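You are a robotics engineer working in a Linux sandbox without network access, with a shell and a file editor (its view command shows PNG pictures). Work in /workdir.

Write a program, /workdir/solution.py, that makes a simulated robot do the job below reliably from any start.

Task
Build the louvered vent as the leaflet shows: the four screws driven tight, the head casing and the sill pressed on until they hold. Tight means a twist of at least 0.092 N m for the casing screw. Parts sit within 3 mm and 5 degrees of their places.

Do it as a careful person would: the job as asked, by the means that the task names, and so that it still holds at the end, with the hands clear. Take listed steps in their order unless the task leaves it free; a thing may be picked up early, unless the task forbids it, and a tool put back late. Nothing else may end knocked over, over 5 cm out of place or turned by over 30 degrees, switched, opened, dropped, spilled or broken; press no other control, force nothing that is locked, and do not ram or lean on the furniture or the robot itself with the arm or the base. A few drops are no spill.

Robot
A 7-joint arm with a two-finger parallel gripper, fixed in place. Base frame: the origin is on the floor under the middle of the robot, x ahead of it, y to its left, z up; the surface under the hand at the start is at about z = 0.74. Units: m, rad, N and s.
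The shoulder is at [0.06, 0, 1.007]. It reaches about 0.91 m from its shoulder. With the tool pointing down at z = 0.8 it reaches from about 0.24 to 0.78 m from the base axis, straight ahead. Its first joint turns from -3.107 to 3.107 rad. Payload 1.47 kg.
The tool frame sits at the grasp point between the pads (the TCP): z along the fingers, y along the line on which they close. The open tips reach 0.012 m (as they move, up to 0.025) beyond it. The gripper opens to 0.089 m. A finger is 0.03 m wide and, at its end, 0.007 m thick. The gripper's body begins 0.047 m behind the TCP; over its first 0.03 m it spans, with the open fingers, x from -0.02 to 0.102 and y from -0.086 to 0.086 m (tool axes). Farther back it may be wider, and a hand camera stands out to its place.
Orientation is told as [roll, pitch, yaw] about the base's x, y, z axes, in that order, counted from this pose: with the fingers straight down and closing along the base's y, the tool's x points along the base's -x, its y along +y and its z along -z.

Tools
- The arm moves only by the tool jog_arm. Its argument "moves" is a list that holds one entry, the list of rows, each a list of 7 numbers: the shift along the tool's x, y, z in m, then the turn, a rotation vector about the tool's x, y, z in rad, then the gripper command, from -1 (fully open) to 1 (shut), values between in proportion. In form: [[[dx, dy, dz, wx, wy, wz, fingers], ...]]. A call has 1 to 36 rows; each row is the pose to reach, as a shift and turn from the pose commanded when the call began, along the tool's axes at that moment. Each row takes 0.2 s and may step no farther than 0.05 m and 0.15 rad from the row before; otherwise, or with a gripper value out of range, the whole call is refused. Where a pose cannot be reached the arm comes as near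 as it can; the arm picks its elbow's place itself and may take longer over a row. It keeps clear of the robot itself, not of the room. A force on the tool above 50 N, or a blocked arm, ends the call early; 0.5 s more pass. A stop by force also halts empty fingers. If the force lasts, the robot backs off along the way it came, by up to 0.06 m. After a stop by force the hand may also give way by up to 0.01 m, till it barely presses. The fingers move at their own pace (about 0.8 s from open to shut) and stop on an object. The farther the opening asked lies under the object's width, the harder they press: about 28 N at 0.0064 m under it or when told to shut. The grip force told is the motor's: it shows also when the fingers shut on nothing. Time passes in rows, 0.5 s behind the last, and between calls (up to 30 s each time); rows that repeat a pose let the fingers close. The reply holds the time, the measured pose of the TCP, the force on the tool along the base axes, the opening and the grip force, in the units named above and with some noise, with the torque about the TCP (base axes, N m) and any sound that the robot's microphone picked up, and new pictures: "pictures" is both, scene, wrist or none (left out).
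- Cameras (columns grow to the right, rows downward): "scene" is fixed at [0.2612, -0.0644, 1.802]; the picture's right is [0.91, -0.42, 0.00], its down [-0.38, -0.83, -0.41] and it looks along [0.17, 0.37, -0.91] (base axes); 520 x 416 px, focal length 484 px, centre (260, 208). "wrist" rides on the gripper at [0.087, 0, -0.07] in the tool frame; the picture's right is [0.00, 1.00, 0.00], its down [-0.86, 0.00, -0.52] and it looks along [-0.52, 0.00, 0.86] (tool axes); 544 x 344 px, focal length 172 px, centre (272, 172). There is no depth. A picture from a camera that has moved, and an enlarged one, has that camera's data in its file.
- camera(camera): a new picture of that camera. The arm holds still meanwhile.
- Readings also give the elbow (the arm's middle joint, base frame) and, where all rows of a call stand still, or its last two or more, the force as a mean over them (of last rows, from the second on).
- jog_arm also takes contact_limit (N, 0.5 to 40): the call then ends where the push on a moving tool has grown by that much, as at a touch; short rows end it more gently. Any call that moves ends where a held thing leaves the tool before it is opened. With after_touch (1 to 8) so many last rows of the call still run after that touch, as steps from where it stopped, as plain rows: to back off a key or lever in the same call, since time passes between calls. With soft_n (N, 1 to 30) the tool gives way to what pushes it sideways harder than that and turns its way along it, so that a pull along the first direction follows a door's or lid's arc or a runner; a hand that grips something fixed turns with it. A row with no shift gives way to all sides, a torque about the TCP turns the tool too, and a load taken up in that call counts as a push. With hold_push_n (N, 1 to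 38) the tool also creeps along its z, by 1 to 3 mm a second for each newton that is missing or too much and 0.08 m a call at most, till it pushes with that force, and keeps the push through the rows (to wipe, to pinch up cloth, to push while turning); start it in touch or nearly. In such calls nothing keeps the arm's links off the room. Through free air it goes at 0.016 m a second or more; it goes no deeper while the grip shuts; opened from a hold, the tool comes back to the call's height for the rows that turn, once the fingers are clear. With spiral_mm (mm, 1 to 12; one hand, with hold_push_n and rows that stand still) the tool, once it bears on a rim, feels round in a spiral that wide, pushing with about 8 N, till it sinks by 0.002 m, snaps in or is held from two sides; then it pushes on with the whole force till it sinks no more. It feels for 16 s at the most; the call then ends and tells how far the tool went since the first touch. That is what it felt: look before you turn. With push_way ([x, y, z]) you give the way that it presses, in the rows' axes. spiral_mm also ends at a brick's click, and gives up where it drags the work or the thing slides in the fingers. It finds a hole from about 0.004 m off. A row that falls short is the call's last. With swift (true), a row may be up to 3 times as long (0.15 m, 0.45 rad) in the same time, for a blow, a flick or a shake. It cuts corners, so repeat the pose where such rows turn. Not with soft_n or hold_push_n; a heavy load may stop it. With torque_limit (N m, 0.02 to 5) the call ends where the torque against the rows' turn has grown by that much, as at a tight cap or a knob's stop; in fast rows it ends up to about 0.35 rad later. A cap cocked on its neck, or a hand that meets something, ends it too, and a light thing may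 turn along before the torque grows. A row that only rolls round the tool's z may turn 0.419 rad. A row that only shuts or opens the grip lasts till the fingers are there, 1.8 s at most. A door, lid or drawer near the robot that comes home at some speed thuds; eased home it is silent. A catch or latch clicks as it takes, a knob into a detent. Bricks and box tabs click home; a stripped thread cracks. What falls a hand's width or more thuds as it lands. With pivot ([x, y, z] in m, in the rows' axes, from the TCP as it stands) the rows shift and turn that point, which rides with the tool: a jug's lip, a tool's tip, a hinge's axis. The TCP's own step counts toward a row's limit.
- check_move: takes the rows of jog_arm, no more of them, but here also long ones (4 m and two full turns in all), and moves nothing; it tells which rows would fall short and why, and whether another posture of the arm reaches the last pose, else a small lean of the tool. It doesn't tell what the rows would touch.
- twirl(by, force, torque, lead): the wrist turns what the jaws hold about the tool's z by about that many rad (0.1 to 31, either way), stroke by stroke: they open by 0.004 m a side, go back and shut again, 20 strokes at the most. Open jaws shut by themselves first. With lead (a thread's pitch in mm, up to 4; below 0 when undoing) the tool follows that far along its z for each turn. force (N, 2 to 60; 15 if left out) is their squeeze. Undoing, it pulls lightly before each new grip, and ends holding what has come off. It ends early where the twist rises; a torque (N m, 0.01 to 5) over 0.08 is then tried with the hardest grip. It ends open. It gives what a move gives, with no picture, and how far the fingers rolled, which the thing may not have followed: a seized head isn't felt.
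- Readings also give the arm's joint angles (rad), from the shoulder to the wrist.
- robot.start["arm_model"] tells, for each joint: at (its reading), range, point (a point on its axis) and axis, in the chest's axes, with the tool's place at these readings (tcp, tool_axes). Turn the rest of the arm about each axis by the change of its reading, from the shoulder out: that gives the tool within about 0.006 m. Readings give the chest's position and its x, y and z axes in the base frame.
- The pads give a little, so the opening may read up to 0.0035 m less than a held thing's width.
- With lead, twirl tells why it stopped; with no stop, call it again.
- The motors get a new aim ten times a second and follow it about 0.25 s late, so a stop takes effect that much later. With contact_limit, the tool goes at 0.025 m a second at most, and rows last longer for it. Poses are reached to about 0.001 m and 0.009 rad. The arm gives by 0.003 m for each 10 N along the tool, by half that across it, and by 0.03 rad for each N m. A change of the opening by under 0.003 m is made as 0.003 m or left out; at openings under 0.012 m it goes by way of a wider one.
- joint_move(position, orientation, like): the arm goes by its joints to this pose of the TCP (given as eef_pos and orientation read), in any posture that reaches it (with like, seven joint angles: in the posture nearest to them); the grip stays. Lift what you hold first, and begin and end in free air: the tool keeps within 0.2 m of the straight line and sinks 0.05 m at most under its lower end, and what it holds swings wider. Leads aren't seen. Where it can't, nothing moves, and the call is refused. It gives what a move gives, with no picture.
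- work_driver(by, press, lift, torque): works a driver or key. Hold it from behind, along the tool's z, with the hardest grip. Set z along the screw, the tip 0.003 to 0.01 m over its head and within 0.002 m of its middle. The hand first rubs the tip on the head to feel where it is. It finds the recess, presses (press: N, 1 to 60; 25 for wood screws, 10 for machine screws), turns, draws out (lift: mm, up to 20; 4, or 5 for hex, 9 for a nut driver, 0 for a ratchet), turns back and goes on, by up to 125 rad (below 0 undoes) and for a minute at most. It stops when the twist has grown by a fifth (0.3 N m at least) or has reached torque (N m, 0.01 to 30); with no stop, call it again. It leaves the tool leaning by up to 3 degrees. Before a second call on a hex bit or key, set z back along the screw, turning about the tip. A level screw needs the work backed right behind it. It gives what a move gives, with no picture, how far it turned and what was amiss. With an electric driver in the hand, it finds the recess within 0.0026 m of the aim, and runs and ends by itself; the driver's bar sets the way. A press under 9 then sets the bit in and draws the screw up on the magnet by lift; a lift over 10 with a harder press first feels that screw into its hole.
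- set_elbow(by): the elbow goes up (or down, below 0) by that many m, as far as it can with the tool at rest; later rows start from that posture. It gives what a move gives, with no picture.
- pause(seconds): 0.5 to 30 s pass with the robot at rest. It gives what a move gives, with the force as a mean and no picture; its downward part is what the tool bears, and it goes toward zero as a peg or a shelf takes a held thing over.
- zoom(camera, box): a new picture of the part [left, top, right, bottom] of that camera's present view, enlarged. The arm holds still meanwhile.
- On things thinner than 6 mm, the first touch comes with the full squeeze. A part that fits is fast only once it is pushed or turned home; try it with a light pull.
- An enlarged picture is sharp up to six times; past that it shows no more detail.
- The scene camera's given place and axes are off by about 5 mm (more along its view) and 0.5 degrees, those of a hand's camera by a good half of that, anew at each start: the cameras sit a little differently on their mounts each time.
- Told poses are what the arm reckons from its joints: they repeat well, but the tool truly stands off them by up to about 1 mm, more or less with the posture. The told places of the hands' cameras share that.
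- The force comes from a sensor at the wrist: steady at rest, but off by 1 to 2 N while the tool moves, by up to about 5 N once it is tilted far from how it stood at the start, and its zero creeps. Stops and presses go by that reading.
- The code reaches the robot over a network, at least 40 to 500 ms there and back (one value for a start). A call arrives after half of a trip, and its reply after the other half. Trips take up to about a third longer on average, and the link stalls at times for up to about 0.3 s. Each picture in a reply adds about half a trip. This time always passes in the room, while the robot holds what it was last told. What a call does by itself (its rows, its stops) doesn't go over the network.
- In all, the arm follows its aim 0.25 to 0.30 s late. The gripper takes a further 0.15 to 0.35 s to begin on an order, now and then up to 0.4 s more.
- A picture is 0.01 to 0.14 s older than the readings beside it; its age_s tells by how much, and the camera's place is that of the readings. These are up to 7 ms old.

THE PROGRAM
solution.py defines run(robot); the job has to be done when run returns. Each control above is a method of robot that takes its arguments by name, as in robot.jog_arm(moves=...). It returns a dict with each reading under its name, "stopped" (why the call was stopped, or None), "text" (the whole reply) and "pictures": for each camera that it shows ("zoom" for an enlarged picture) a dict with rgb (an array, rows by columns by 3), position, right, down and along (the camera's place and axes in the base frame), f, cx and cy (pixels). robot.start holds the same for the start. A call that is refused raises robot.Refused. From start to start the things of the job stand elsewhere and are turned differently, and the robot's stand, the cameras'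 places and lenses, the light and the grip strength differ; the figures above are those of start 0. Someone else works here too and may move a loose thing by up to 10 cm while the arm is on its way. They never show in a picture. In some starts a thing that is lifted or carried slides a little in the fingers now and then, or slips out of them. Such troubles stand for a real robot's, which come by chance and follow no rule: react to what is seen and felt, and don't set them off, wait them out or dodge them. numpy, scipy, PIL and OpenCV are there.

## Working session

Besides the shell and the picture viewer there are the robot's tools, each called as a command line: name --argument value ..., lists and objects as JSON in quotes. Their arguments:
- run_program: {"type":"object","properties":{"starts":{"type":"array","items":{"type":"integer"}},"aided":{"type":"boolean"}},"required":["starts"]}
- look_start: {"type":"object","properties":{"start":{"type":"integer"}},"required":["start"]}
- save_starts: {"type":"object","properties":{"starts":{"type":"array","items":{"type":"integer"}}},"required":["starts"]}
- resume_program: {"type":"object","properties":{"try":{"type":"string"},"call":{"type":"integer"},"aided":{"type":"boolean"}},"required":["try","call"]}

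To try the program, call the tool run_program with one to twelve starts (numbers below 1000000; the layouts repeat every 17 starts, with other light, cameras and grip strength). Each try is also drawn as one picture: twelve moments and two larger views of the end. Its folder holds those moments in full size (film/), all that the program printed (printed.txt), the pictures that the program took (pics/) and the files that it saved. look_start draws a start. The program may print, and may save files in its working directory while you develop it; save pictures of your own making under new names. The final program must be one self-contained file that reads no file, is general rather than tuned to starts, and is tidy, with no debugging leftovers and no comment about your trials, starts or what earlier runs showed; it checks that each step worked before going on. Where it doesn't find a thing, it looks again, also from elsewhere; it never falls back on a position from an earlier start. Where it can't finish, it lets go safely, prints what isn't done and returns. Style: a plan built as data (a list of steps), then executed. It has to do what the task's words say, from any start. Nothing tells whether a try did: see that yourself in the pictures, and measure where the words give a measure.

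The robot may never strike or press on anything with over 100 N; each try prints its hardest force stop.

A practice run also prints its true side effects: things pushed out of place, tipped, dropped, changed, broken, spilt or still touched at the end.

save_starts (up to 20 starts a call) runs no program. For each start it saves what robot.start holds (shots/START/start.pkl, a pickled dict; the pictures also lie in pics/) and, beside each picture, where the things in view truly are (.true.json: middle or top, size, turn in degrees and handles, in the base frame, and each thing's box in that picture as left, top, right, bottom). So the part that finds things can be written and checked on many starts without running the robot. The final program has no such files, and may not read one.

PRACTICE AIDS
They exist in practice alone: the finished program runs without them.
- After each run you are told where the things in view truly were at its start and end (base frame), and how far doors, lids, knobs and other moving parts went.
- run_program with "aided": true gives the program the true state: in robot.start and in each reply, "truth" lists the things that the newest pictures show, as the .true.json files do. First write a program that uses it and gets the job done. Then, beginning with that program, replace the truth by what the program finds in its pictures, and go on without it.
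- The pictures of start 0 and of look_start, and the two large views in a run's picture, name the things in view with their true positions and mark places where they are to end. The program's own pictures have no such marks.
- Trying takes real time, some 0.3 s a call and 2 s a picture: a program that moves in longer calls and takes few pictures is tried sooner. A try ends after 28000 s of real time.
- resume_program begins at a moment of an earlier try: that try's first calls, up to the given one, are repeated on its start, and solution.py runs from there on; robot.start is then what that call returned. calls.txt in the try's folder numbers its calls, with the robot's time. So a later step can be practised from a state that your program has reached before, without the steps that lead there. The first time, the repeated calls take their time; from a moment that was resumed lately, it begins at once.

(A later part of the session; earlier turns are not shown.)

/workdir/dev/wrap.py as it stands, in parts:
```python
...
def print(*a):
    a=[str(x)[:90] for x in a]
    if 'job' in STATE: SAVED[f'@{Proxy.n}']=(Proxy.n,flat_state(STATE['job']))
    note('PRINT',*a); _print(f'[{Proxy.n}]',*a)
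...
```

```bash
cd /workdir/dev; cat p5_job.py | sed -n 800,1069p
```

```text
            goal = tool_for(upright) + 1.2 * MM * (along * upright.z + across * upright.y)
            self.glide(goal + 4 * MM * Z)
            if self.feel(goal - 7 * MM * Z, 2.5, MM) < 3 * MM:
                self.heads[screw] = hole
                self.let_go(0.02)
                self.arm.move(self.arm.aim - 0.04 * self.arm.aim.z)
                return self.room.put(f"screw {screw}", Pose(hole), (-5, 5, -5, 5, 0, 16))
            self.glide(self.arm.aim + (goal.p[2] + 4 * MM - self.arm.aim.p[2]) * Z)
        self.rise(0.03)
        raise Trouble("the screw does not go into its hole")

    def stand_screw(self, screw):
        if screw not in self.heads:
            if self.part is not SCREW:
                self.take_screw()
            self.insert_screw(screw)
        hole = self.holes[screw]
        top = hole + SCREW_STANDS * Z
        for swing, slant, least in ((0, 0, 0.6), (1, 0.15, 0.5), (-1, 0.15, 0.4)):
            self.look_down(top, 0.2, self.arm.model.outward(top) + swing, slant)
            head, share = self.eye.look(top).fit(STANDING_HEAD, Pose(hole), (2 * MM, 2 * MM, 0, 0, 0, 0), 2 * MM)
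            if share > least:
                self.heads[screw] = head.p
                return
        del self.heads[screw]
        self.room.drop(f"screw {screw}")
        self.lose(SCREW, hole)
        raise Trouble("the screw does not stand in its hole")

    def take_driver(self):
        self.find_driver()
        options = []
        for side, skew, (lean, height, back) in product(range(4), (0, 5, -5, 10, -10, 15, -15), DRIVER_GRIPS):
            yaw = self.driver.yaw + (90 * side + skew) * DEG
            grip = Pose(self.driver @ (height * MM * Z) + back * MM * heading(yaw), grasp(Z, yaw, lean * DEG, 0).R)
            options.append((abs(skew) / 20 + abs(lean + 30) / 60, grip))
        grip = self.choose(options, "take the driver", lambda grip: self.untried(grip) and min(
            self.merit(grip + rise * Z, 0.07, ["driver"]) for rise in (0, 0.09)))
        self.arm.set_gap(0.07)
        self.travel(grip - 0.08 * grip.z)
        pose, share = self.eye.look(self.driver @ DRIVER.corners).fit(DRIVER, self.driver, STANDING, 4 * MM)
        if share < 0.5 or np.linalg.norm(pose @ DRIVER.middle - self.driver @ DRIVER.middle) > 7 * MM:
            self.tried.append(grip)
            raise Trouble("the driver is no longer seen where it was")
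        hold = grip.inv() @ Pose(self.driver.p, axes_from(Z, grip.x))
        if self.feel(grip) > 4 * MM or not self.shut_on(DRIVER, hold, 45 * MM, 7 * MM):
            self.glide(grip - 0.08 * grip.z)
            raise Trouble("the fingers missed the driver")
        self.driver_yaw = (grip @ hold).yaw
        self.room.drop("driver")
        self.glide(self.arm.aim + 0.09 * Z, step=0.01)

    def hover_driver(self, points, yaws, skip):
        """Bring the held driver upright over the first of some points. Gives its pose with the tip at that point."""
        def merit(yaw):
            goals = [Pose.flat(*point, yaw) @ self.hold.inv() for point in points]
            worth = min(self.merit(goal, skip=skip) for goal in goals)
            return worth * self.nearness(goals[0]) if worth > 0 else worth

        pose = Pose.flat(*points[0], self.choose(yaws, "bring the driver there", merit))
        self.travel(pose @ self.hold.inv() + 0.045 * Z)
        return pose

    def measure_bit(self, pose):
        """Learn where the bit's tip is: its height by a light touch on a casing, the rest from a picture."""
        self.gauge(pose)
        for rise in (0.014, 0.008):
            self.rise(rise)
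            driver = self.arm.tool @ self.hold
            tip, score = self.eye.look(driver.p, 0.025).point(BIT_SIDE, driver.p, 0.035, 0.008)
            note("   BIT", score, driver.local(tip) * 1000, self.hold.inv().p * 1000)
            if score > 0.5:
                pivot = driver @ (self.hold.inv().p * Z)
                self.hold = self.arm.tool.inv() @ Pose(tip, axes_from(pivot - tip, driver.x))
                return

    def run_driver(self):
        """Press the driver down, which runs it, till its clutch clicks or it sinks no more. Tells which."""
        self.arm.sounds.clear()
        still = 0
        for push in (8, 10, 10, 10, 10, 12, 12, 12):
            height = self.arm.tool.p[2]
            self.arm.bear_down(push, 9)
            self.check_hold()
            still = still + 1 if height - self.arm.tool.p[2] < 0.5 * MM else 0
            if self.arm.heard("click") or still == 3:
                break
        return self.arm.heard("click")

    def free_bit(self):
        """Draw the bit out of a screw. It binds there, and would lift the frame, until push and twist are off it."""
        slack, pull = 0.03, 3
        for _ in range(30):
            push, twist = self.arm.force[2] - self.unloaded[0], self.arm.moment[2] - self.unloaded[1]
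            tip = Pose(self.arm.aim @ self.hold.p)
            note("   FREE", push, twist * 100)
            if abs(push) > 2.5:
                self.arm.move(self.arm.aim + np.clip(push / 2.2, -2, 5) * MM * Z)
            elif abs(twist) > slack:
                back = np.copysign(min(0.004 + abs(twist) / 20, 0.025), twist)
                self.arm.move(tip @ Pose(R=turn(Z * back)) @ tip.inv() @ self.arm.aim)
                slack += 0.003
            else:
                stopped = self.arm.move(self.arm.aim + 0.012 * Z, step=2 * MM, contact_limit=pull + max(push, 0))
                if not stopped and self.arm.force[2] > self.unloaded[0] - 3:
                    self.arm.ease_off(0.015)
                    return self.check_hold()
                slack, pull = 0, min(pull + 0.7, 7)
        raise Trouble("the bit sticks in the screw")

    def drive_screw(self, screw):
        if screw in self.tight:
            return self.free_bit() if self.part is DRIVER else None
        if self.part is not DRIVER:
            self.take_driver()
        head = self.heads[screw]
        beside = head - np.sign(SCREW_HOLES[screw, 0]) * (0.045 + 0.005 * self.tries) * self.frame.x
        yaws = [(abs(np.sin(swing)) / 8, self.frame.yaw + swing) for swing in np.arange(24) * np.pi / 12]
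        pose = self.hover_driver([beside, head], yaws, ["frame", f"screw {screw}"])
        self.measure_bit(pose)
        for offset in ring(2.2 * MM, 4 if self.tries else 0):
            goal = Pose(head + offset, pose.R) @ self.hold.inv()
            self.glide(goal + (SCREW_STANDS + 8 * MM) * Z)
            self.unloaded = self.arm.force[2], self.arm.moment[2]
            touch = self.feel(goal + 4 * MM * Z, 3, 2.5 * MM) + 4 * MM
            note("drive", offset, touch)
            if touch > 6 * MM or self.tries > 1:
                if self.run_driver():
                    self.tight.add(screw)
                    self.room.drop(f"screw {screw}")
                    return self.free_bit()
                self.free_bit()
            self.glide(goal + (SCREW_STANDS + 8 * MM) * Z)
        raise Trouble("the screw is not tight")

    def lower_driver(self, goal):
        """Feel the held driver into its stand: coarsely till the bit finds the hole, then finely till all goes in."""
        offsets, found = spiral(3.5 * MM, 12 + 6 * self.tries), False
        while offsets:
            over = goal + offsets.pop(0)
            self.glide(over + 0.03 * Z)
            short = self.feel(over - (STAND_HEIGHT - DRIVER_FOOT + 3 * MM) * Z, 3)
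            if short < 0.04:
                return
            self.glide(over + 0.03 * Z)
            if short < 0.062 and not found:
                goal, offsets, found = over, spiral(1.7 * MM, 18)[1:], True
        raise Trouble("the driver does not go into its stand")

    def return_driver(self):
        """Put the driver back into its stand; if it has left the hand, see that it stands there."""
        if self.part is not DRIVER:
            return self.find_driver()
        mouth = self.on_table(self.driver.p) + STAND_HEIGHT * Z
        yaws = [(abs(swing), self.driver_yaw + swing) for swing in np.arange(-2, 3) * 6 * DEG]
        self.lower_driver(self.hover_driver([mouth], yaws, ["stand"]) @ self.hold.inv())
        self.let_go(0.07)
        self.arm.move(self.arm.aim - 0.08 * self.arm.aim.z)
        self.room.put("driver", self.driver, DRIVER_BOX)

    # ---- the sill and the head casing

    def fit_end(self, part, u, yaws):
        """Set the sill or the head casing on its pegs, at a place along the frame, and press it home."""
        places = [self.frame @ Pose.flat(u * MM, 0, FRAME_HEIGHT, yaw * DEG) for yaw in yaws]
        if part.name not in self.room.things:
            if self.part is not part:
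                self.take_bar(part, places)
            self.seat(places)
            self.room.put(part.name, places[0], part.box)
        top = self.frame @ (np.copysign(END_PEGS, u), 0, FRAME_HEIGHT + part.height)
        options = [(abs(swing) / 10, grasp(top, self.frame.yaw + np.pi / 2 + swing, 0, 0))
                   for swing in np.arange(-3, 4) * np.pi / 6]
        goal = self.choose(options, f"press the {part.name}", lambda pose: self.merit(pose, MM, ["frame", part.name]))
        self.arm.set_gap(0)
        self.travel(goal + 0.01 * Z)
        height = self.feel(goal - 8 * MM * Z, step=2 * MM) - 8 * MM
        seated = -3 * MM < height < 4 * MM
        for push in (12, 20, 26, 31, 36) if seated else ():
            self.arm.bear_down(push, 4)
            if self.arm.heard("snap"):
                break
        note("press", height * 1000, self.arm.heard("snap"), self.arm.tool.p[2] - goal.p[2])
        self.arm.ease_off(0.04)
        if not seated or not self.arm.heard("snap") and self.tries % 2:
            self.room.drop(part.name)
            self.lose(part, top)
            raise Trouble(f"the {part.name} is not on its pegs")
        if not self.arm.heard("snap"):
            raise Trouble(f"the {part.name} did not snap home")

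    def stand_clear(self):
        self.look_down(self.frame.p, 0.42)

    def put_back(self):
        """Put whatever the hand holds back where it came from."""
        if self.part is DRIVER:
            self.return_driver()
        elif self.part:
            pose, self.ground = self.source
            self.lose(self.part, pose.p)
            self.lay_down(pose, self.grip_gap + 8 * MM)

    def recover(self):
        """Ease off whatever the hand touches. A part that has failed three times is put back, to be taken anew."""
        try:
            self.arm.move(self.arm.aim + 0.02 * Z, contact_limit=10)
            self.check_hold()
            if self.tries % 3 == 2 and self.part is not SLAT:
                self.put_back()
        except self.faults as trouble:
            print(trouble)

    def give_up(self):
        """End with an empty hand that touches nothing."""
        with suppress(*self.faults):
            self.put_back()
        with suppress(*self.faults):
            if self.part:
                self.feel(self.arm.aim - (self.arm.aim.p[2] - self.table) * Z, 3)
                self.let_go(self.grip_gap + 0.012)
            self.rise(0.05)


TRIES = 8
PLAN = [
    ("find the frame", Job.find_frame),
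    ("find the drivers", Job.find_driver),
    ("measure the frame", Job.calibrate),
    ("find the slats", Job.find_rack),
    *[(f"slat {slat}", Job.fit_slat) for slat in (1, 2)],
    ("measure the frame again", Job.relocate_frame),
    *[(f"slat {slat}", Job.fit_slat) for slat in range(3, 10)],
    ("measure the frame once more", Job.relocate_frame),
    ("far side casing", Job.fit_casing, 74),
    ("check the far side casing", Job.check_casing, 74),
    ("near side casing", Job.fit_casing, -74),
    ("check the near side casing", Job.check_casing, -74),
    *[(f"stand screw {screw + 1}", Job.stand_screw, screw) for screw in range(4)],
    *[(f"drive screw {screw + 1}", Job.drive_screw, screw) for screw in range(4)],
    ("put the driver back", Job.return_driver),
    ("sill", Job.fit_end, SILL, -156, (90, -90)),
    ("head casing", Job.fit_end, HEAD, 165.2, (-90,)),
    ("stand clear", Job.stand_clear),
]


def carry_out(job, step):
    """Do one step of the plan, trying again where it fails. Tells whether it was done."""
    what, action, *arguments = step
    job.tried.clear()
    for job.tries in range(TRIES):
        job.ground = None
        try:
            action(job, *arguments)
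            return True
        except job.faults as trouble:
            print(f"{what}: {trouble}")
            job.recover()
    return False


def run(robot):
    job = Job(robot)
    for index, step in enumerate(PLAN):
        if not carry_out(job, step):
            job.give_up()
            print("Not done:", ", ".join(what for what, *_ in PLAN[index:]))
            return
    print("The vent is built.")
```

```bash
cd /workdir/dev; cat p4_room.py
```

```text
# ---------------------------------------------------------------- the hand in the room

TABLE = 0.74
LITTER = 31
SLIDE = 22 * MM
RISES = (0, 0.075, 0.1, 0.125, 0.15, 0.18, 0.21, 0.25, 0.3, 0.36, 0.44)
FLAT = (20 * MM, 20 * MM, 0, 0, 0, 0.3)
ANYHOW = (3 * MM, 3 * MM, 3 * MM, 0.1, 0.1, 0.1)
STANDING = (5 * MM, 5 * MM, MM, 0.02, 0.02, 0.2)


class Ground:
    """What lies on the table round a point, from a picture taken above it.

    known: the corners of convex things that are left out of it.
    """

    SPAN = 0.16

    def __init__(self, view, middle, known=()):
        self.middle, self.eye = middle + 3 * MM * Z, view.camera.p
        table = view.flatten(view.likeness("table"), self.middle, self.SPAN, MM)[0]
        free = np.uint8(cv2.medianBlur(table, 3) > 0.2)
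        self.table = cv2.morphologyEx(free, cv2.MORPH_OPEN, np.ones((5, 5), np.uint8))
        for corners in known:
            hull = cv2.convexHull(np.int32(self._cells(self._shadows(corners)[0]) + 0.5))
            cv2.fillConvexPoly(free, hull, 1)
            cv2.polylines(free, [hull], True, 1, thickness=4)
        self.open = cv2.distanceTransform(cv2.medianBlur(free, 9), cv2.DIST_L2, 5) * MM
        if self.table.any():
            cv2.fillConvexPoly(self.table, cv2.convexHull(cv2.findNonZero(self.table)), 1)
            free |= 1 - cv2.erode(self.table, np.ones((5, 5), np.uint8))
        self.distance = cv2.distanceTransform(free, cv2.DIST_L2, 5) * MM

    def _shadows(self, points):
        """Where on the table some points show in the picture, and how much enlarged."""
        scale = (self.eye[2] - self.middle[2]) / np.maximum(self.eye[2] - points[:, 2], MM)
        return self.eye + (points - self.eye) * scale[:, None], scale

    def _cells(self, points):
        return (points - self.middle)[:, :2] / MM + int(self.SPAN / MM)

    def bears(self, points):
        return View.sample(self.table, self._cells(points)[None]).all()

    def shows_empty(self, points, radii):
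        """Which spheres the camera has seen through, down to the table or to a known thing."""
        shadows, scale = self._shadows(points)
        return View.sample(self.open, self._cells(shadows)[None])[0] > (radii + 3 * MM) * scale

    def clearance(self, points, radii):
        beside = View.sample(self.distance, self._cells(points)[None])[0]
        above = np.maximum(0, points[:, 2] - self.middle[2] + (3 - LITTER) * MM)
        return (np.hypot(beside, above) - radii).min()


class Room:
    """The table and the things on it, as boxes: x, y and z limits (mm) in the axes of a pose."""

    def __init__(self):
        self.things = {}
        self.put("robot", Pose(), (-100, 110, -100, 100, 0, 1080))
        for name, top in (("table", 0), ("litter", LITTER), ("unseen", 270)):
            self.put(name, Pose(TABLE * Z), (-2000, 2000, -2000, 2000, -500, top))

    def put(self, name, pose, *boxes):
        low, high = np.reshape(boxes, (-1, 1, 3, 2)).transpose(3, 0, 1, 2) * MM
        self.things[name] = (pose, (low + high) / 2, (high - low) / 2)

    def drop(self, name):
        self.things.pop(name, None)

    @contextmanager
    def having(self, name, pose, *boxes):
        """Count a thing in for a while."""
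        self.put(name, pose, *boxes)
        try:
            yield
        finally:
            self.drop(name)

    def low_boxes(self):
        """The corners of each box that stands less than a hand high on the table."""
        signs = np.array([(x, y, z) for x in (-1, 1) for y in (-1, 1) for z in (-1, 1)])
        boxes = [pose @ (middle + signs * half) for pose, middles, halves in self.things.values()
                 for middle, half in zip(middles, halves)]
        return [corners for corners in boxes if np.abs(corners[:, 2] - TABLE).max() < 0.1]

    def depths(self, view, names):
        """For each pixel of a view, the depth of the nearest of the things whose names begin in some ways."""
        depth = np.full(view.depth.shape, 9.0, np.float32)
        rays = view.ray(np.dstack(np.indices(depth.shape)[::-1]))
        for name, (pose, middles, halves) in self.things.items():
            if name.startswith(names) and not name.startswith(("litter", "robot", "leaflet")):
                slopes = np.float32(1 / (rays @ pose.R + 1e-9)).transpose(2, 0, 1).copy()
                for middle, half in zip(np.float32(middles - pose.local(view.camera.p)), np.float32(halves)):
                    reach, spread = middle[0, :, None, None] * slopes, half[0, :, None, None] * np.abs(slopes)
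                    near, far = (reach - spread).max(0), (reach + spread).min(0)
                    depth = np.where((0 < near) & (near < far), np.minimum(depth, near), depth)
        return depth

    def distances(self, points, skip=(), only=""):
        """How far some points are from the things. skip and only hold beginnings of their names."""
        least = np.full(len(points), np.inf)
        for name, (pose, middles, halves) in self.things.items():
            if name.startswith(only) and not name.startswith(tuple(skip)):
                out = np.abs(pose.local(points) - middles) - halves
                apart = np.linalg.norm(np.maximum(out, 0), axis=-1) + np.minimum(out.max(-1), 0)
                least = np.minimum(least, apart.min(0))
        return least

    def clearance(self, points, radii=0, skip=(), only=""):
        return (self.distances(np.atleast_2d(points), skip, only) - radii).min()


def best_of(options, merit):
    """From (cost, option) pairs, the option with the most merit for its cost; None if none has any."""
    best, most = None, -np.inf
    for cost, option in sorted(options, key=lambda pair: pair[0]):
        if 1 - cost <= most:
            break
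        worth = merit(option)
        if worth > 0 and worth - cost > most:
            best, most = option, worth - cost
    return best


def ring(radius, count):
    """No offset, and then some level ones round it."""
    return [np.zeros(3), *(radius * heading(2 * np.pi * k / count) for k in range(count))]


def spiral(spacing, count):
    """Level offsets that cover a disc evenly, from its middle outward."""
    return [0.55 * spacing * np.sqrt(k) * heading(2.4 * k) for k in range(count)]


class Worker:
    """Moves, looks, takes and lets go.

    hold is the pose of the held part in the tool's axes; source is its pose and its ground when it was taken.
    leads are the places at which parts were seen, and astray the place at which each was last lost.
    """

    def __init__(self, robot):
        self.arm = Arm(robot)
        self.eye = Eye(self.arm)
        self.room = Room()
        self.table = TABLE
        self.leads = defaultdict(list)
        self.part = self.hold = self.source = self.grip_gap = self.ground = None
        self.astray, self.tried = {}, []
        self.faults = Trouble, robot.Refused, ValueError, cv2.error

    def on_table(self, point):
        return np.r_[point[:2], self.table]

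    def _spheres(self, pose, q, gap):
        """The hand, the held part, and the outer forearm wherever the arm may choose to put its elbow."""
        _, shoulder, _, elbow, _, wrist, _ = self.arm.model.forward(q)[1]
        elbows = [wrist + turn(unit(wrist - shoulder) * swing) @ (elbow - wrist) for swing in (-0.6, 0, 0.6)]
        hand, forearm = hand_spheres(gap), np.vstack([np.linspace(wrist, end, 7)[:5] for end in elbows])
        forearm = forearm[np.linalg.norm((forearm - shoulder)[:, :2], axis=1) > 0.2]
        load = self.hold @ self.part.bulk if self.part else np.empty((0, 3))
        return (np.r_[pose @ hand[:, :3], forearm, pose @ load],
                np.r_[hand[:, 3], np.full(len(forearm), 0.06), np.zeros(len(load))])

    def room_for(self, points, radii, skip=()):
        """The room that some spheres leave to the known things, and to the small ones on the table."""
        if self.ground is None or "litter" in skip:
            return self.room.clearance(points, radii, skip), np.inf
        unseen = ~self.ground.shows_empty(points, radii)
        things = min(self.room.clearance(points, radii, ["litter", "leaflet", *skip]),
                     self.room.clearance(points, np.where(unseen, radii, -1), only="leaflet"))
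        return things, self.ground.clearance(points, radii)

    def clearance(self, pose, q=None):
        q = self.arm.model.posture(pose) if q is None else q
        return -1.0 if q is None else min(self.room_for(*self._spheres(pose, q, self.arm.gap)))

    def merit(self, pose, gap=None, skip=(), margin=0.01):
        """1 for a pose that is easy to reach and well clear of things, 0 or less for one that won't do."""
        q = self.arm.model.posture(pose) if pose.z[2] < -0.3 else None
        ease = self.arm.model.ease(q)
        if ease <= 0:
            return -1.0
        things, litter = self.room_for(*self._spheres(pose, q, gap or self.arm.gap), skip)
        return min(1.0, ease / 0.35, things / margin, litter / (3 * MM))

    def nearness(self, goal, start=None):
        """1 if the joints need not turn on the way to a pose, and the less the more they do."""
        q = self.arm.q if start is None else self.arm.model.posture(start)
        return np.exp(-np.abs(self.arm.model.posture(goal) - q).sum() / 20)

    def choose(self, options, what, merit=None):
        choice = best_of(options, merit or self.merit)
        if choice is None:
            raise Trouble(f"no way to {what}")
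        return choice

    def untried(self, grip):
        """Whether a grip is unlike those that have failed in this step."""
        return not any(np.all(np.less(grip.gap_to(tried), (0.012, 0.3))) for tried in self.tried)

    def glide(self, *poses, **options):
        try:
            self.arm.glide(poses, **options)
        finally:
            self.check_hold()

    def travel(self, goal):
        """Go to a pose through free air. An empty hand stops on the way if the arm's posture has drifted."""
        way = self._way_to(goal)
        if self.part:
            return self.glide(*way, goal)
        self.glide(*way)
        for _ in range(5):
            postures = self.arm.unwinding()
            if not len(postures):
                break
            if min(self.clearance(self.arm.model.forward(q)[0], q) for q in postures) > 0.025:
                self.arm.unwind()
                break
            higher = self.arm.raised(self.arm.aim, self.arm.aim.p[2] + 0.06)
            if min(self.merit(higher), self.merit(higher.toward(self.arm.aim, 0.5))) <= 0:
                break
            self.glide(higher)
        if max(self.arm.aim.gap_to(goal)) > 2 * MM:
            self.glide(*self._way_to(goal), goal)

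    def _way_to(self, goal):
        """A safe way to a place above a pose: a direct one, else by way of a place high up before the robot."""
        start, model = self.arm.aim, self.arm.model
        if self.clearance(goal) < 0:
            raise Trouble("there is no room for the hand")
        for margin in (SLIDE if self.part else 15 * MM, 8 * MM):
            way = self._direct_way(start, goal, margin)
            if way:
                return way
            hub = self.on_table(model.shoulder) + 0.42 * heading(model.outward((start.p + goal.p) / 2)) + 0.36 * Z
            for stop in (Pose(hub, start.R), Pose(hub, goal.R), Pose(hub, start.toward(goal, 0.5).R)):
                if self.merit(stop) > 0.3:
                    legs = self._direct_way(start, stop, margin), self._direct_way(stop, goal, margin)
                    if all(legs):
                        return [*legs[0], stop, *legs[1]]
        raise Trouble("no free way for the arm")

    def _direct_way(self, start, goal, margin):
        """The lowest way from above one pose to above another that keeps a margin, or None."""
        ends = self.clearance(start), self.clearance(goal)
        need = np.clip(min(ends) - 2 * MM, 3 * MM, margin)
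        for level, rise in product((True, False) if self.part else (False,), RISES):
            for way in self.arm.routes(start, goal, self.table + rise, level):
                legs = (start.toward(way[0], 0.5), goal.toward(way[-1], 0.5))
                if (all(self.clearance(pose) >= need for pose in way)
                        and all(self.clearance(leg) > min(need, end - MM) for leg, end in zip(legs, ends))):
                    return way
        return None

    def look_down(self, target, distance, yaw=None, slant=0.0):
        """Bring the camera over a target, as near as can be to the way asked."""
        yaw = self.arm.model.outward(target) if yaw is None else yaw
        options = [(abs(swing) / 3 + abs(tip) + 2 * more,
                    self.eye.aimed(target, yaw + swing, slant + tip, distance + more))
                   for swing in (0, 0.4, -0.4, 0.8, -0.8, 1.4, -1.4) for tip in (0, 0.15, -0.15, 0.3, 0.5)
                   for more in (0, 0.06, 0.12)]
        self.travel(self.choose(options, "look there"))

    def feel(self, goal, limit=4, step=0.045):
        """Move till the hand meets something. Tells how far short of the goal it ended."""
        way = unit(goal.p - self.arm.aim.p)
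        self.arm.move(goal, step=step, contact_limit=limit)
        self.check_hold()
        return (goal.p - self.arm.tool.p) @ way

    def shut_on(self, part, hold, width, leeway):
        """Shut the fingers, and tell whether they hold something of about a width."""
        before = self.arm.gap
        if abs(self.arm.set_gap(0) - width) < leeway:
            self.part, self.hold, self.grip_gap = part, hold, self.arm.gap
            self.source = self.arm.tool @ hold, self.ground
            return True
        note("   closed to", self.arm.gap * 1000)
        self.arm.set_gap(before)
        return False

    def check_hold(self):
        """Tell from the opening whether the held part is still there."""
        if self.part and "left the tool" in (self.arm.reply["stopped"] or ""):
            self.arm.set_gap(0)
        if self.part and self.arm.gap < min(0.4 * self.grip_gap, self.grip_gap - 2 * MM):
            lost, self.part = self.part, None
            self.lose(lost, self.arm.tool @ self.hold @ lost.middle)
            raise Trouble(f"the {lost.name} slipped out of the fingers")

    def lose(self, part, point):
        self.astray[part] = self.on_table(point)
        self.leads[part].insert(0, self.astray[part])

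    def note_ground(self, view, spot, part, pose):
        """Note what lies on the table round a spot, beside a part and the known things."""
        self.ground = Ground(view, spot, self.room.low_boxes() + [pose @ corners for _, corners in part.pieces])

    def decoys(self, points, alike):
        """Which points lie in mid-air, in known things that look like a part, or where the leaflet may show it."""
        heights = points[:, 2] - self.table
        printed = (self.room.things["leaflet"][0].local(points)[:, 1] > 0) & (heights > 0.02)
        return printed | (heights > 0.1) | (self.room.distances(points, only=alike) < MM)

    def survey(self, part, spot, alike, guesses):
        """Look at a spot from four sides for a part that lies anyhow. Gives its pose, or None."""
        outward, views = self.arm.model.outward(spot), []
        self.ground = None
        self.arm.set_gap(0.085)
        for swing, slant in ((0, 35), (80, 35), (-80, 35), (0, 0)):
            self.look_down(spot + 0.03 * Z, 0.3, outward + swing * DEG, slant * DEG)
            views.append(self.eye.look(spot + 0.03 * Z, 0.085 + part.half[0]))
        ways = [flat for _, flat in views[-1].search(part.faces, spot, 0.2, 3 * MM)] if part.faces else []
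        ways = [flat for flat in ways if not self.decoys((flat @ part.middle)[None], "frame")]
        lookout = Lookout(views, part, self.room, alike)
        pose, score = lookout.find(spot, 0.15, lambda points: self.decoys(points, alike), guesses)
        if part.faces:
            ways += part.restings(pose, self.table)
        fits = [fit_outline(views, part, way, ANYHOW, 4 * MM) for way in (pose, *ways)]
        pose, share = max(fits, key=lambda fit: fit[1] + 0.04 * fit[0].z[2])
        note("   FITS", [f"{fit[1]:.2f} {fit[0].z[2]:.1f}" for fit in fits])
        note("   SURVEY", part.name, score, share, self.frame.local(pose @ part.middle) * 1000, self.frame.R.T @ pose.R)
        LOG.append(dict(kind="fallen", n=Proxy.n, part=part.name, pose=PP(pose), spot=spot, state=flat_state(self)))
        if score < 0.25 or part.faces and share < 0.1:
            return None
        self.note_ground(views[-1], spot, part, pose)
        return pose

    def find_astray(self, part, where, alike, guesses):
        """The pose of a part that was dropped. If it is not where it fell, the places round about are searched."""
        for offset in ring(0.18, 6):
            spot = where + offset
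            for _ in range(3):
                pose = self.survey(part, spot, alike, guesses)
                if pose is None:
                    break
                spot, before = self.on_table(pose @ part.middle), spot
                if np.linalg.norm(spot - before) < 0.075:
                    self.astray[part] = spot
                    return pose
        raise Trouble(f"the {part.name} was not found again")

    def room_to_take(self, grip, gap):
        """The merit of a grip that the hand reaches along its fingers."""
        worth = 1.0
        for back in (0, 0.015, 0.04):
            if worth > 0:
                worth = min(worth, self.merit(grip - back * grip.z, gap, margin=1.5 * MM))
        return worth

    def ways_out(self, start):
        """Paths of the tool that draw the held part along its own plane, one end tipped up or not, and then up."""
        pose = start @ self.hold
        body, paths = pose @ self.part.corners, [[start + 3 * MM * Z]]
        for way in [pose.R @ unit(way) for way in product((-1, 0, 1), [0], (-1, 0, 1)) if any(way)]:
            if way[2] > -0.2:
                paths += [[start + far * way] for far in (0.02, 0.045, 0.075, 0.11)]
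            if abs(way[2]) < 0.4:
                heel = Pose(body[np.argmin(body @ (way + 0.1 * Z))])
                for tip in (turn(angle * unit(np.cross(way, Z))) for angle in (0.3, 0.55)):
                    tipped = heel @ Pose(2 * MM * Z, tip) @ heel.inv() @ start
                    paths += [[tipped, tipped + far * tip @ way] for far in (0.03, 0.07)]
        paths = [[start, *path, path[-1] + 0.075 * Z] for path in paths]
        return [path for path in paths if all(self.arm.model.posture(pose) is not None for pose in path[1:])]

    def draw_out(self, unloaded):
        """Lift the held part clear of what it lies among. A snag is not forced."""
        hand = hand_spheres(self.arm.gap)
        points = np.r_[self.hold @ self.part.grid(7 * MM), hand[:, :3]]
        radii = np.r_[np.zeros(len(points) - len(hand)), hand[:, 3]]

        def rubbing(path):
            total = 0.0
            for first, last in pairwise(path):
                distance, angle = first.gap_to(last)
                for share in np.linspace(1, 0, 1 + int((distance + angle / 20) / 0.006), endpoint=False):
                    apart = self.room.distances(first.toward(last, share) @ points, ["litter", "leaflet"])
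                    total += np.maximum(0, radii - apart).sum()
                total += distance / 2 + angle / 10
            return total

        def fresh(path):
            return not any(np.all(np.less(pose.gap_to(snag), (6 * MM, 0.1))) for pose in path[1:] for snag in snags)

        trail, snags, bearable = [self.arm.aim], [], np.inf
        while len(snags) < 8:
            path = min(filter(fresh, self.ways_out(trail[-1])), key=rubbing, default=None)
            if path is None or rubbing(path) > bearable:
                break
            bearable = min(bearable, rubbing(path) + 0.15)
            note("   draw out", [(self.frame.R.T @ (p.p - trail[-1].p) * 1000, round(trail[-1].gap_to(p)[1], 2)) for p in path[1:]], rubbing(path), self.arm.force - unloaded)
            for goal in path[1:]:
                strain = max(0, (self.arm.force - unloaded) @ unit(goal.p - self.arm.aim.p))
                if self.feel(goal, 3.5 + strain) > 3 * MM:
                    snags.append(goal)
                    self.feel(trail[-1] + 0.1 * MM * Z)
                    break
                trail.append(goal)
            else:
                return
        for back in trail[-2::-1]:
            self.feel(back)
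        self.let_go(self.grip_gap + 9 * MM)
        self.glide(self.arm.aim - 0.04 * self.arm.aim.z)
        raise Trouble("the part is caught where it lies")

    def gauge(self, place):
        """Touch the held part down at a pose where it will rest, to learn how far it has slid in the fingers."""
        goal = place @ self.hold.inv()
        self.glide(goal + SLIDE * Z)
        slid = self.feel(goal - 4 * MM * Z, 3, 3 * MM) - 4 * MM
        self.hold = (goal + slid * Z).inv() @ place
        self.rise(4 * MM)

    def lay_down(self, pose, gap):
        """Lower the held part toward a pose till it touches, let go, and draw the fingers back."""
        goal = pose @ self.hold.inv()
        self.travel(goal + min(SLIDE, self.part.height) * Z)
        self.feel(goal - 3 * MM * Z, 2.5, 2 * MM)
        self.let_go(gap)
        self.glide(self.arm.aim + 0.01 * Z - 0.035 * self.arm.aim.z)

    def drag(self, part, pose, normal, shifts, freedom):
        """Slide a part with the fingertips on its upper face, to where it has more freedom.

        shifts: (cost, point of the touch, shift) to choose from.
        """
        body, down = pose @ part.grid(6 * MM), -unit(normal + Z)
        least = np.minimum(self.room_for(body, 0), 0) - 2 * MM

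        def merit(option):
            touch, shift = option
            if any(np.any(self.room_for(body + share * shift, 0) < least) for share in np.linspace(0.2, 1, 5)):
                return -1.0
            worth = min(self.merit(touch + share * shift, MM, margin=2 * MM) for share in (0, 0.5, 1))
            return worth > 0 and worth * freedom(shift)

        options = []
        for (cost, point, shift), turned in product(shifts, np.arange(4) * np.pi / 2):
            touch = Pose(point - (finger_reach(0) + 3 * MM) * down, axes_from(down, heading(pose.yaw + turned)))
            options.append((cost + np.linalg.norm(shift) + 0.05 * abs(np.sin(turned)), (touch, shift)))
        touch, shift = self.choose(options, f"take or shift the {part.name}", merit)
        note("   DRAG", self.frame.R.T @ shift * 1000, merit((touch, shift)))
        self.arm.set_gap(0)
        with self.room.having("stray", pose, part.box):
            self.travel(touch - 0.03 * touch.z)
        self.feel(touch + 8 * MM * touch.z, 2, 3 * MM)
        self.arm.move(self.arm.aim + shift, step=4 * MM, hold_push_n=4, push_way=(touch.R.T @ -normal).tolist())
        self.arm.ease_off(0.04)
        self.astray[part] = self.on_table(pose @ part.middle + shift)

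    def let_go(self, gap):
        self.part = None
        self.arm.set_gap(gap)

    def rise(self, height):
        self.glide(self.arm.aim + height * Z)
```

```bash
cd /workdir/dev; cat p1_core.py
```

```text
"""Builds the louvered vent: nine slats, two side casings, four screws, the sill and the head casing.

Things are found with the camera on the hand and fitted by touch. PLAN, at the end, lists the steps.
"""

from collections import defaultdict, namedtuple
from contextlib import contextmanager, suppress
from functools import cache
from itertools import pairwise, product

import cv2
import numpy as np
from scipy import ndimage
from scipy.optimize import least_squares
from scipy.spatial.transform import Rotation

X, Y, Z = np.eye(3)
MM = 0.001
DEG = np.pi / 180
TOOL_DOWN = np.diag([-1.0, 1.0, -1.0])


class Trouble(Exception):
    """A step could not be done."""


# ---------------------------------------------------------------- geometry

def unit(v):
    v = np.asarray(v, float)
    return v / np.linalg.norm(v)


def turn(vector):
    return cv2.Rodrigues(np.asarray(vector, float))[0]


def turn_of(R):
    return Rotation.from_matrix(R).as_rotvec()


def turn_between(a, b):
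    """The rotation vector of the least turn that takes one unit vector to another."""
    axis = np.cross(a, b)
    sine = np.linalg.norm(axis)
    return axis * np.arctan2(sine, a @ b) / max(sine, 1e-12)


def heading(yaw):
    return np.array([np.cos(yaw), np.sin(yaw), 0.0])


def axes_from(z, x):
    """Axes whose z is given and whose x lies as near to x as it can."""
    z = unit(z)
    x = unit(x - z * (x @ z))
    return np.column_stack([x, np.cross(z, x), z])


class Pose:
    """A place and three axes (the columns of R)."""

    def __init__(self, p=(0, 0, 0), R=np.eye(3)):
        self.p, self.R = np.array(p, float), np.array(R, float)

    @staticmethod
    def flat(x, y, z, yaw):
        return Pose((x, y, z), turn(Z * yaw))

    def __matmul__(self, other):
        if isinstance(other, Pose):
            return Pose(self.p + self.R @ other.p, self.R @ other.R)
        return self.p + np.asarray(other, float) @ self.R.T

    def __add__(self, shift):
        return Pose(self.p + shift, self.R)

    def __sub__(self, shift):
        return Pose(self.p - shift, self.R)

    def inv(self):
        return Pose(-self.R.T @ self.p, self.R.T)

    def local(self, points):
        return (np.asarray(points, float) - self.p) @ self.R

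    def toward(self, other, share):
        spin = turn_of(self.R.T @ other.R)
        return Pose(self.p + share * (other.p - self.p), self.R @ turn(share * spin))

    def gap_to(self, other):
        """The distance and the angle between two poses."""
        return np.linalg.norm(other.p - self.p), np.linalg.norm(turn_of(self.R.T @ other.R))

    x = property(lambda self: self.R[:, 0])
    y = property(lambda self: self.R[:, 1])
    z = property(lambda self: self.R[:, 2])
    yaw = property(lambda self: np.arctan2(self.R[1, 0], self.R[0, 0]))


# ---------------------------------------------------------------- the arm

class Kinematics:
    """The arm's joints, as robot.start tells them."""

    def __init__(self, start):
        model = start["arm_model"]
        chest = Pose(start["chest position"], np.array(start["chest axes"]).T)
        self.at = np.array(model["at"])
        self.low, self.high = np.array(model["range"]).T
        self.points = chest @ np.array(model["point"])
        self.axes = np.array([chest.R @ unit(a) for a in model["axis"]])
        tool_axes = Rotation.from_matrix(np.array(model["tool_axes"]).T).as_matrix()
        self.tool = chest @ Pose(model["tcp"], tool_axes)
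        self.shoulder = self.points[1]

    def outward(self, point):
        """The yaw of the way from the shoulder to a point."""
        return np.arctan2(point[1] - self.shoulder[1], point[0] - self.shoulder[0])

    def forward(self, q):
        """The tool's pose, and a point and the axis of each joint."""
        R, t = np.eye(3), np.zeros(3)
        points, axes = np.empty((7, 3)), np.empty((7, 3))
        for i in range(7):
            points[i], axes[i] = R @ self.points[i] + t, R @ self.axes[i]
            step = turn(self.axes[i] * (q[i] - self.at[i]))
            t = t + R @ (self.points[i] - step @ self.points[i])
            R = R @ step
        return Pose(t, R) @ self.tool, points, axes

    def solve(self, pose, q, rounds=40):
        """Joint angles near q for a pose, the elbow up; None if there are none."""
        q = np.array(q, float)
        free = [0, 1, 3, 4, 5, 6]
        q[2] = 0.0
        for _ in range(rounds):
            tool, points, axes = self.forward(q)
            miss = np.r_[pose.p - tool.p, 0.3 * cv2.Rodrigues(pose.R @ tool.R.T)[0].ravel()]
            if np.linalg.norm(miss) < 1e-4:
                q[6] = (q[6] + np.pi) % (2 * np.pi) - np.pi
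                return q
            J = np.r_[np.cross(axes, tool.p - points).T, 0.3 * axes.T][:, free]
            step = np.linalg.solve(J.T @ J + 2e-5 * np.eye(6), J.T @ miss)
            q[free] += step * min(1.0, 0.5 / np.abs(step).max())
            q[3] = max(q[3], 0.42)
        return None

    def posture(self, pose):
        """The joint angles of the arm's usual posture at a pose, or None."""
        wrist = pose.p - 0.25 * pose.z
        if np.linalg.norm(wrist - self.shoulder) > 0.73:
            return None
        q = np.array([self.outward(wrist), 0.5, 0.0, 1.5, 0.0, 1.1, 0.0])
        tool = self.forward(q)[0]
        q[6] = np.arctan2(pose.x @ tool.y, pose.x @ tool.x)
        return self.solve(pose, q)

    def ease(self, q):
        """How far a posture is from the arm's limits, in rad; below 0 it is out of reach."""
        if q is None:
            return -1.0
        return min((q - self.low).min(), (self.high - q).min(), q[3] - 0.55, (self.high[3] - q[3]) / 2,
                   q[5] - 0.15, 1.9 - abs(q[4]))


class Arm:
    """Moves the tool by poses in the base frame.

    zeros: how far the joints stand off their readings; offset: how far the tool does for that reason.
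    """

    OPEN = 0.089

    def __init__(self, robot):
        self.robot = robot
        self.model = Kinematics(robot.start)
        self.fingers, self.sounds = -1.0, []
        self.zeros, self.offset = np.zeros(7), np.zeros(3)
        self._read(robot.start)
        self.aim, self.readings = self.tool, 1

    def _read(self, reply):
        self.reply = reply
        R = Rotation.from_euler("xyz", reply["orientation"]).as_matrix() @ TOOL_DOWN
        self.tool = Pose(reply["eef_pos"], R) + self.offset
        self.q = np.array(reply["joint angles"])
        self.force = np.array(reply["force"])
        self.moment = np.array(reply["moment"])
        self.gap = reply["finger_gap"]
        self.sounds += [line for line in reply.get("text", "").splitlines() if line.startswith("heard")]

    def _jog(self, poses, **options):
        """One call. Rows count from the commanded pose, which is tracked in self.aim."""
        rows = []
        for pose in poses:
            step = self.aim.inv() @ pose
            rows.append([*map(float, step.p), *map(float, turn_of(step.R)), self.fingers])
        before = self.aim
        self._read(self.robot.jog_arm(moves=[rows], **options))
        distance, angle = self.tool.gap_to(poses[-1])
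        yielding = "hold_push_n" in options or "soft_n" in options
        if self.reply["stopped"] and not yielding and "contact_limit" in options:
            way = poses[-1].p - before.p
            share = (self.tool.p - before.p) @ way / max(way @ way, 1e-12)
            self.aim = before.toward(poses[-1], np.clip(share, 0, 1))
            self.readings = min(self.readings, 4)
        elif self.reply["stopped"] or yielding or distance > 0.008 or angle > 0.06:
            self.aim, self.readings = self.tool, 1
        else:
            self.aim = poses[-1]
        return self.reply["stopped"]

    def follow(self, poses, step=0.045, spin=0.14, hold=0, **options):
        """Go through the poses on straight lines. Tells why the arm was stopped, or None."""
        rows, last = [], self.aim
        for pose in poses:
            distance, angle = last.gap_to(pose)
            count = max(1, int(np.ceil(max(distance / step, angle / spin) - 1e-6)))
            rows += [last.toward(pose, (k + 1) / count) for k in range(count)]
            last = pose
        rows += [last] * hold
        while rows:
            count, spun = 1, 0.0
            while count < min(36, len(rows)) and spun < 2.5:
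                spun += rows[count - 1].gap_to(rows[count])[1]
                count += 1
            stopped = self._jog(rows[:count], **options)
            if stopped or self.aim.gap_to(rows[count - 1])[0] > 1e-4:
                return stopped or "fell short"
            rows = rows[count:]
        return None

    def move(self, pose, **options):
        return self.follow([pose], **options)

    def glide(self, poses, **options):
        """A move through free air, whose end also refines the tracked command and the offset."""
        stopped = self.follow(poses, **options)
        if stopped:
            raise Trouble(f"the arm was stopped on its way: {stopped}")
        self.readings = min(self.readings + 1, 8)
        self.aim = self.aim.toward(self.tool, 1 / self.readings)
        change = self.model.forward(self.q + self.zeros)[0].p - self.model.forward(self.q)[0].p - self.offset
        self.aim, self.tool, self.offset = self.aim + change, self.tool + change, self.offset + change

    def unwinding(self):
        """The postures by which the arm regains its usual one; none if it has not drifted from it."""
        usual = self.model.posture(self.aim)
        if usual is None or np.abs(self.q - usual).max() < 0.6:
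            return []
        return np.linspace(self.q, usual, 12)

    def unwind(self):
        orientation = Rotation.from_matrix(self.aim.R @ TOOL_DOWN).as_euler("xyz")
        with suppress(self.robot.Refused):
            self._read(self.robot.joint_move(position=self.aim.p.tolist(), orientation=orientation.tolist(),
                                             like=self.model.posture(self.aim).tolist()))
            self.aim, self.readings = self.tool, 1

    def set_gap(self, gap):
        self.fingers = float(np.clip(1 - 2 * gap / self.OPEN, -1, 1))
        self._jog([self.aim])
        return self.gap

    def heard(self, sound):
        """Whether a sound was heard since self.sounds was last cleared."""
        return any(sound in line for line in self.sounds)

    def bear_down(self, force, rows, **options):
        self.move(self.aim, hold=rows, hold_push_n=force, push_way=(self.aim.R.T @ -Z).tolist(), **options)

    def ease_off(self, height, **options):
        """Rise from a push, in which the command lay deeper than the tool."""
        self.move(self.aim + height * Z, **options)
        self.aim, self.readings = self.tool, 1

    def raised(self, pose, height):
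        """A pose lifted to a height, and drawn in toward the shoulder as far as the reach demands."""
        inward = unit((self.model.shoulder - pose.p) * (1, 1, 0))
        for draw in np.arange(0, 0.2, 0.02):
            raised = pose + max(0, height - pose.p[2]) * Z + draw * inward
            if raised.gap_to(pose)[0] < 1e-6 or self.model.ease(self.model.posture(raised)) > 0.05:
                return raised
        return pose + max(0, height - pose.p[2]) * Z

    def routes(self, start, goal, height, level):
        """The ways from above one pose to above another: by the joints, or straight with the load kept level."""
        first, last = self.raised(start, height), self.raised(goal, height)
        q0, q1 = self.model.posture(first), self.model.posture(last)
        if q0 is None or q1 is None:
            return
        if start is self.aim:
            q0[6] += 2 * np.pi * np.round((self.q[6] - q0[6]) / (2 * np.pi))
        distance = first.gap_to(last)[0]
        if not level:
            count = max(1, int(np.abs(q1 - q0).max() / 0.1), int(distance / 0.04))
            yield [first, *(self.model.forward(q0 + (q1 - q0) * k / count)[0] for k in range(1, count)), last]
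            return
        change = last.R @ first.R.T
        tilt = turn_between(change[2], Z)
        nearest = Pose(R=change @ turn(-tilt)).yaw
        for twist in (nearest, nearest - np.copysign(2 * np.pi, nearest)):
            count = max(1, int(np.hypot(twist, np.linalg.norm(tilt)) / 0.11), int(distance / 0.025))
            way = [Pose(first.p + share * (last.p - first.p), turn(share * twist * Z) @ turn(share * tilt) @ first.R)
                   for share in np.linspace(0, 1, count + 1)]
            postures = [q0] + [self.model.posture(pose) for pose in way[1:]]
            if all(self.model.ease(q) > 0 for q in postures[1:-1]) and np.abs(np.diff(postures, axis=0)).max() < 0.5:
                yield way


def finger_reach(gap):
    """How far the fingertips reach beyond the TCP."""
    return (25 - 13 * (gap / Arm.OPEN) ** 2.5) * MM


def hand_blocks(gap):
    """The corners of the two fingers and of the palm, in the tool's axes."""
    finger = np.array([(x * MM, gap / 2 + y * MM, finger_reach(gap) - back * MM)
                       for x in (-16, 16) for y, back in ((0, 0), (8, 0), (0, 60), (22, 60))])
    palm = np.array([(x, y, z) for x in (-28, 30) for y in (-75, 75) for z in (-45, -90)]) * MM
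    return finger, finger * (1, -1, 1), palm


def hand_spheres(gap):
    """The hand as spheres in the tool's axes: rows of x, y, z and radius."""
    inner, tip, knuckle = gap / MM / 2, finger_reach(gap) / MM, 48 + 26 * gap / Arm.OPEN
    half = [(x, inner + 3.5, tip - back, 3.5) for x in (-12.5, -6, 0, 6, 12.5) for back in (3.5, 12, 22)]
    half += [(x, inner + 9, tip - back, 4) for x in (-4, 4) for back in (10, 17, 25, 34)]
    half += [(x, y, z, radius) for x in (-7, 7) for y, z, radius in (
        (inner + 8, tip - 48, 9), ((inner + 8 + knuckle) / 2, -36, 11), (knuckle, -45, 12), (knuckle, -62, 12))]
    half += [(x, y, z, 14) for x in (-14, 16) for y in (12, 38) for z in (-59, -80)]
    half += [(-42, 8, -94, 14), (-42, 8, -121, 14), (0, 13, -110, 40), (0, 13, -145, 40), (0, 0, -190, 50),
             (0, 0, -247, 65), (55, 0, -100, 18), (91, 0, -84, 23), (91, 0, -102, 23)]
    return np.r_[half, np.array(half) * (1, -1, 1, 1)] * MM


def grasp(point, yaw, lean, width, edge=0.0, roll=0.0):
    """The tool's pose that has the fingertips at a point: their middle, or a place along their edge.

    The camera points toward the yaw; a lean above 0 raises it, about the line on which the jaws close.
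    """
    R = turn(heading(yaw) * roll) @ axes_from(-Z, heading(yaw)) @ turn(Y * lean)
    return Pose(np.asarray(point) + 3 * MM * Z - R @ (edge, 0, finger_reach(width) - 3 * MM), R)
```

```bash
cd /workdir; python3 - <<'E'
import glob,re,collections
st=collections.defaultdict(list)
for f in sorted(glob.glob('runs/*/log.txt')):
    L=open(f).read().splitlines()
    for i,l in enumerate(L):
        if l.strip().startswith('GRIP'):
            nxt=[x.strip()[:60] for x in L[i+1:i+4]]
            m=l.split()
            try: gap=float(m[2])
            except: continue
            miss=any(x.startswith('closed to') or 'missed' in x for x in nxt[:2])
            st[round(gap,3)].append((f.split('/')[1],miss,nxt[0][:30]))
for g in sorted(st):
    print(g,len(st[g]),sum(m for _,m,_ in st[g]),[(r,n) for r,m,n in st[g] if m][:12])
E
cat dev/t78.py; ls runs | tail -5
```

```text
import glob,re,sys
from collections import Counter
C=Counter(); rows=[]
for d in sorted(glob.glob('/workdir/runs/*_start*'),key=lambda d:int(d.split('/')[-1].split('_')[0])):
    b=int(d.split('/')[-1].split('_')[0])
    if b<80: continue
    try: t=open(d+'/log.txt').read()
    except: continue
    if '== find the frame' not in t: continue
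    for p in re.split(r'\[\d+\] == ',t)[1:]:
        name=p.split(' t ')[0]
        if not name.startswith('slat') or 'shut slat True' not in p: continue
        k=p.split('shut slat True')[1]; tr=re.search(r'PRINT slat \d: (.*)',k); k=k.split('PRINT')[0]
        fe=[float(x) for x in re.findall(r'feel short (-?[\d.]+)',k)]
        depth=18 if name in('slat 8','slat 9') else 24
        n=next((i for i,x in enumerate(fe) if x<min(9,depth-12)),len(fe)-1)+1
        C[n]+=1
        if n>1 or tr or (fe and fe[0]>2): rows.append((n,d.split('/')[-1],name,[round(x-depth) for x in fe[:n]],'end %.0f'%fe[n-1] if n else '',tr.group(1)[:30] if tr else ''))
print(sorted(C.items()))
for r in sorted(rows,key=lambda r:r[0]):
    if r[0]!=2 or r[-1]: print(*r)
112_start150
112_start158
112_start159
112_start161
112_start162
```

```bash
cd /workdir; grep -l "GRIP" runs/*/log.txt runs/*/printed.txt 2>/dev/null | wc -l; grep -h "GRIP" runs/10*/log.txt | head -5; cat dev/wrap.py | head -60
```

```text
17
[213]    GRIP 0.325 0.067 [ 0.  0. -1.] [ 0. 18. 29.] None
[241]    GRIP 0.7250000000000001 0.06502369792476596 [ 0.3  0.  -1. ] [20.  10.3 33.6] (0, 0.018000000000000002)
[223]    GRIP 0.325 0.067 [ 0. -0. -1.] [ 0. 18. 29.] None
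[257]    GRIP 0.625 0.06502369792476596 [ 0.3 -0.  -1. ] [ 0.  10.3 33.6] (0, 0.024)
[182]    GRIP 0.515 0.067 [ 0.1 -0.4 -0.9] [38. 18. 29.] None


# ======== debug wrapper (not part of the final program)
import pickle, time, copyreg, os
np.set_printoptions(precision=1, suppress=True, linewidth=200)
LOG=[]; TXT=[]; STATE={}
def note(*a):
    TXT.append(f'[{Proxy.n}] '+' '.join(str(x) for x in a))
_print=print
def print(*a):
    a=[str(x)[:90] for x in a]
    if 'job' in STATE: SAVED[f'@{Proxy.n}']=(Proxy.n,flat_state(STATE['job']))
    note('PRINT',*a); _print(f'[{Proxy.n}]',*a)
class Proxy:
    n=0; last=None; truth=None
    def __init__(s,r): s._r=r; s.start=r.start; s.Refused=r.Refused
    def __getattr__(s,name):
        f=getattr(s._r,name)
        def call(**k):
            r=f(**k); Proxy.n+=1; Proxy.last=r
            if name in('zoom','camera'): Proxy.truth=r.get('truth')
            else:
                heard=[l for l in r['text'].split('\n') if l.startswith('heard')]
                if r.get('stopped') or heard or 'hold_push_n' in k or STATE.get('verbose'): note('   ',name,{a:b for a,b in k.items() if a not in('moves','push_way')},'stop:',(r.get('stopped') or '').replace('the force on the tool changed by as much as was asked; the commanded pose now lies on the row\'s line, as far along as the tool got','touch'),heard,'F',r.get('force'),'M',r.get('moment'),'gap',r.get('finger_gap'),'z',r['eef_pos'][2])
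            return r
        return call
def PP(p): return (p.p,p.R)
def vinfo(v): return dict(levers=v.levers,q=STATE['job'].arm.q,n=v.n,cam=PP(v.camera),told=PP(v.told),table=v.table_,hand=v.hand_,truth=v.truth)
_vi=View.__init__
def vi(s,picture,levers,errors,table,hand=()):
    _vi(s,picture,levers,errors,table,hand); s.n=Proxy.n; s.table_=table; s.hand_=hand; s.truth=Proxy.truth
    LOG.append(dict(kind='view',step=STATE.get('what'),**vinfo(s)))
View.__init__=vi
def uv(p):
    j=STATE['job']; return ((j.frame.local(p) if j.frame else p)*1000)
_fit=View.fit
def fit(s,part,pose,play,reach):
    out,share=_fit(s,part,pose,play,reach); d=pose.inv()@out
    note('   fit',part.name,'share %.2f'%share,'at',uv(out.p),'d',d.p*1000,np.degrees(turn_of(d.R)))
    LOG.append(dict(kind='fit',step=STATE.get('what'),part=part.name,pose=PP(pose),out=PP(out),play=play,reach=reach,share=share,held=STATE['job'].part is part,**vinfo(s)))
    return out,share
View.fit=fit
_search=View.search
def search(s,faces,middle,span,step,count=1,spacing=0.03):
    r=_search(s,faces,middle,span,step,count,spacing)
    note('   search',faces[0][0],[('%.2f'%a,*np.round(uv(p.p)[:2]).astype(int).tolist()) for a,p in r])
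    LOG.append(dict(kind='search',step=STATE.get('what'),faces=faces,middle=middle,span=span,stepsize=step,found=[(a,PP(p)) for a,p in r],**vinfo(s)))
    return r
View.search=search
_hole=View.hole
def hole(s,place,diameter,reach):
    r=_hole(s,place,diameter,reach)
    note('   hole',None if r is None else uv(s.at_height(r,place[2])))
    LOG.append(dict(kind='hole',step=STATE.get('what'),place=place,diameter=diameter,reach=reach,pixel=r,**vinfo(s)))
    return r
View.hole=hole
_cal=Eye.calibrate
def cal(s,*a):
    r=_cal(s,*a); note('   cal',s.errors*1000,'frame',r[0].p*1000,'%.2f'%np.degrees(r[0].yaw),'miss %.2f'%(r[1]*1000)); return r
Eye.calibrate=cal
```

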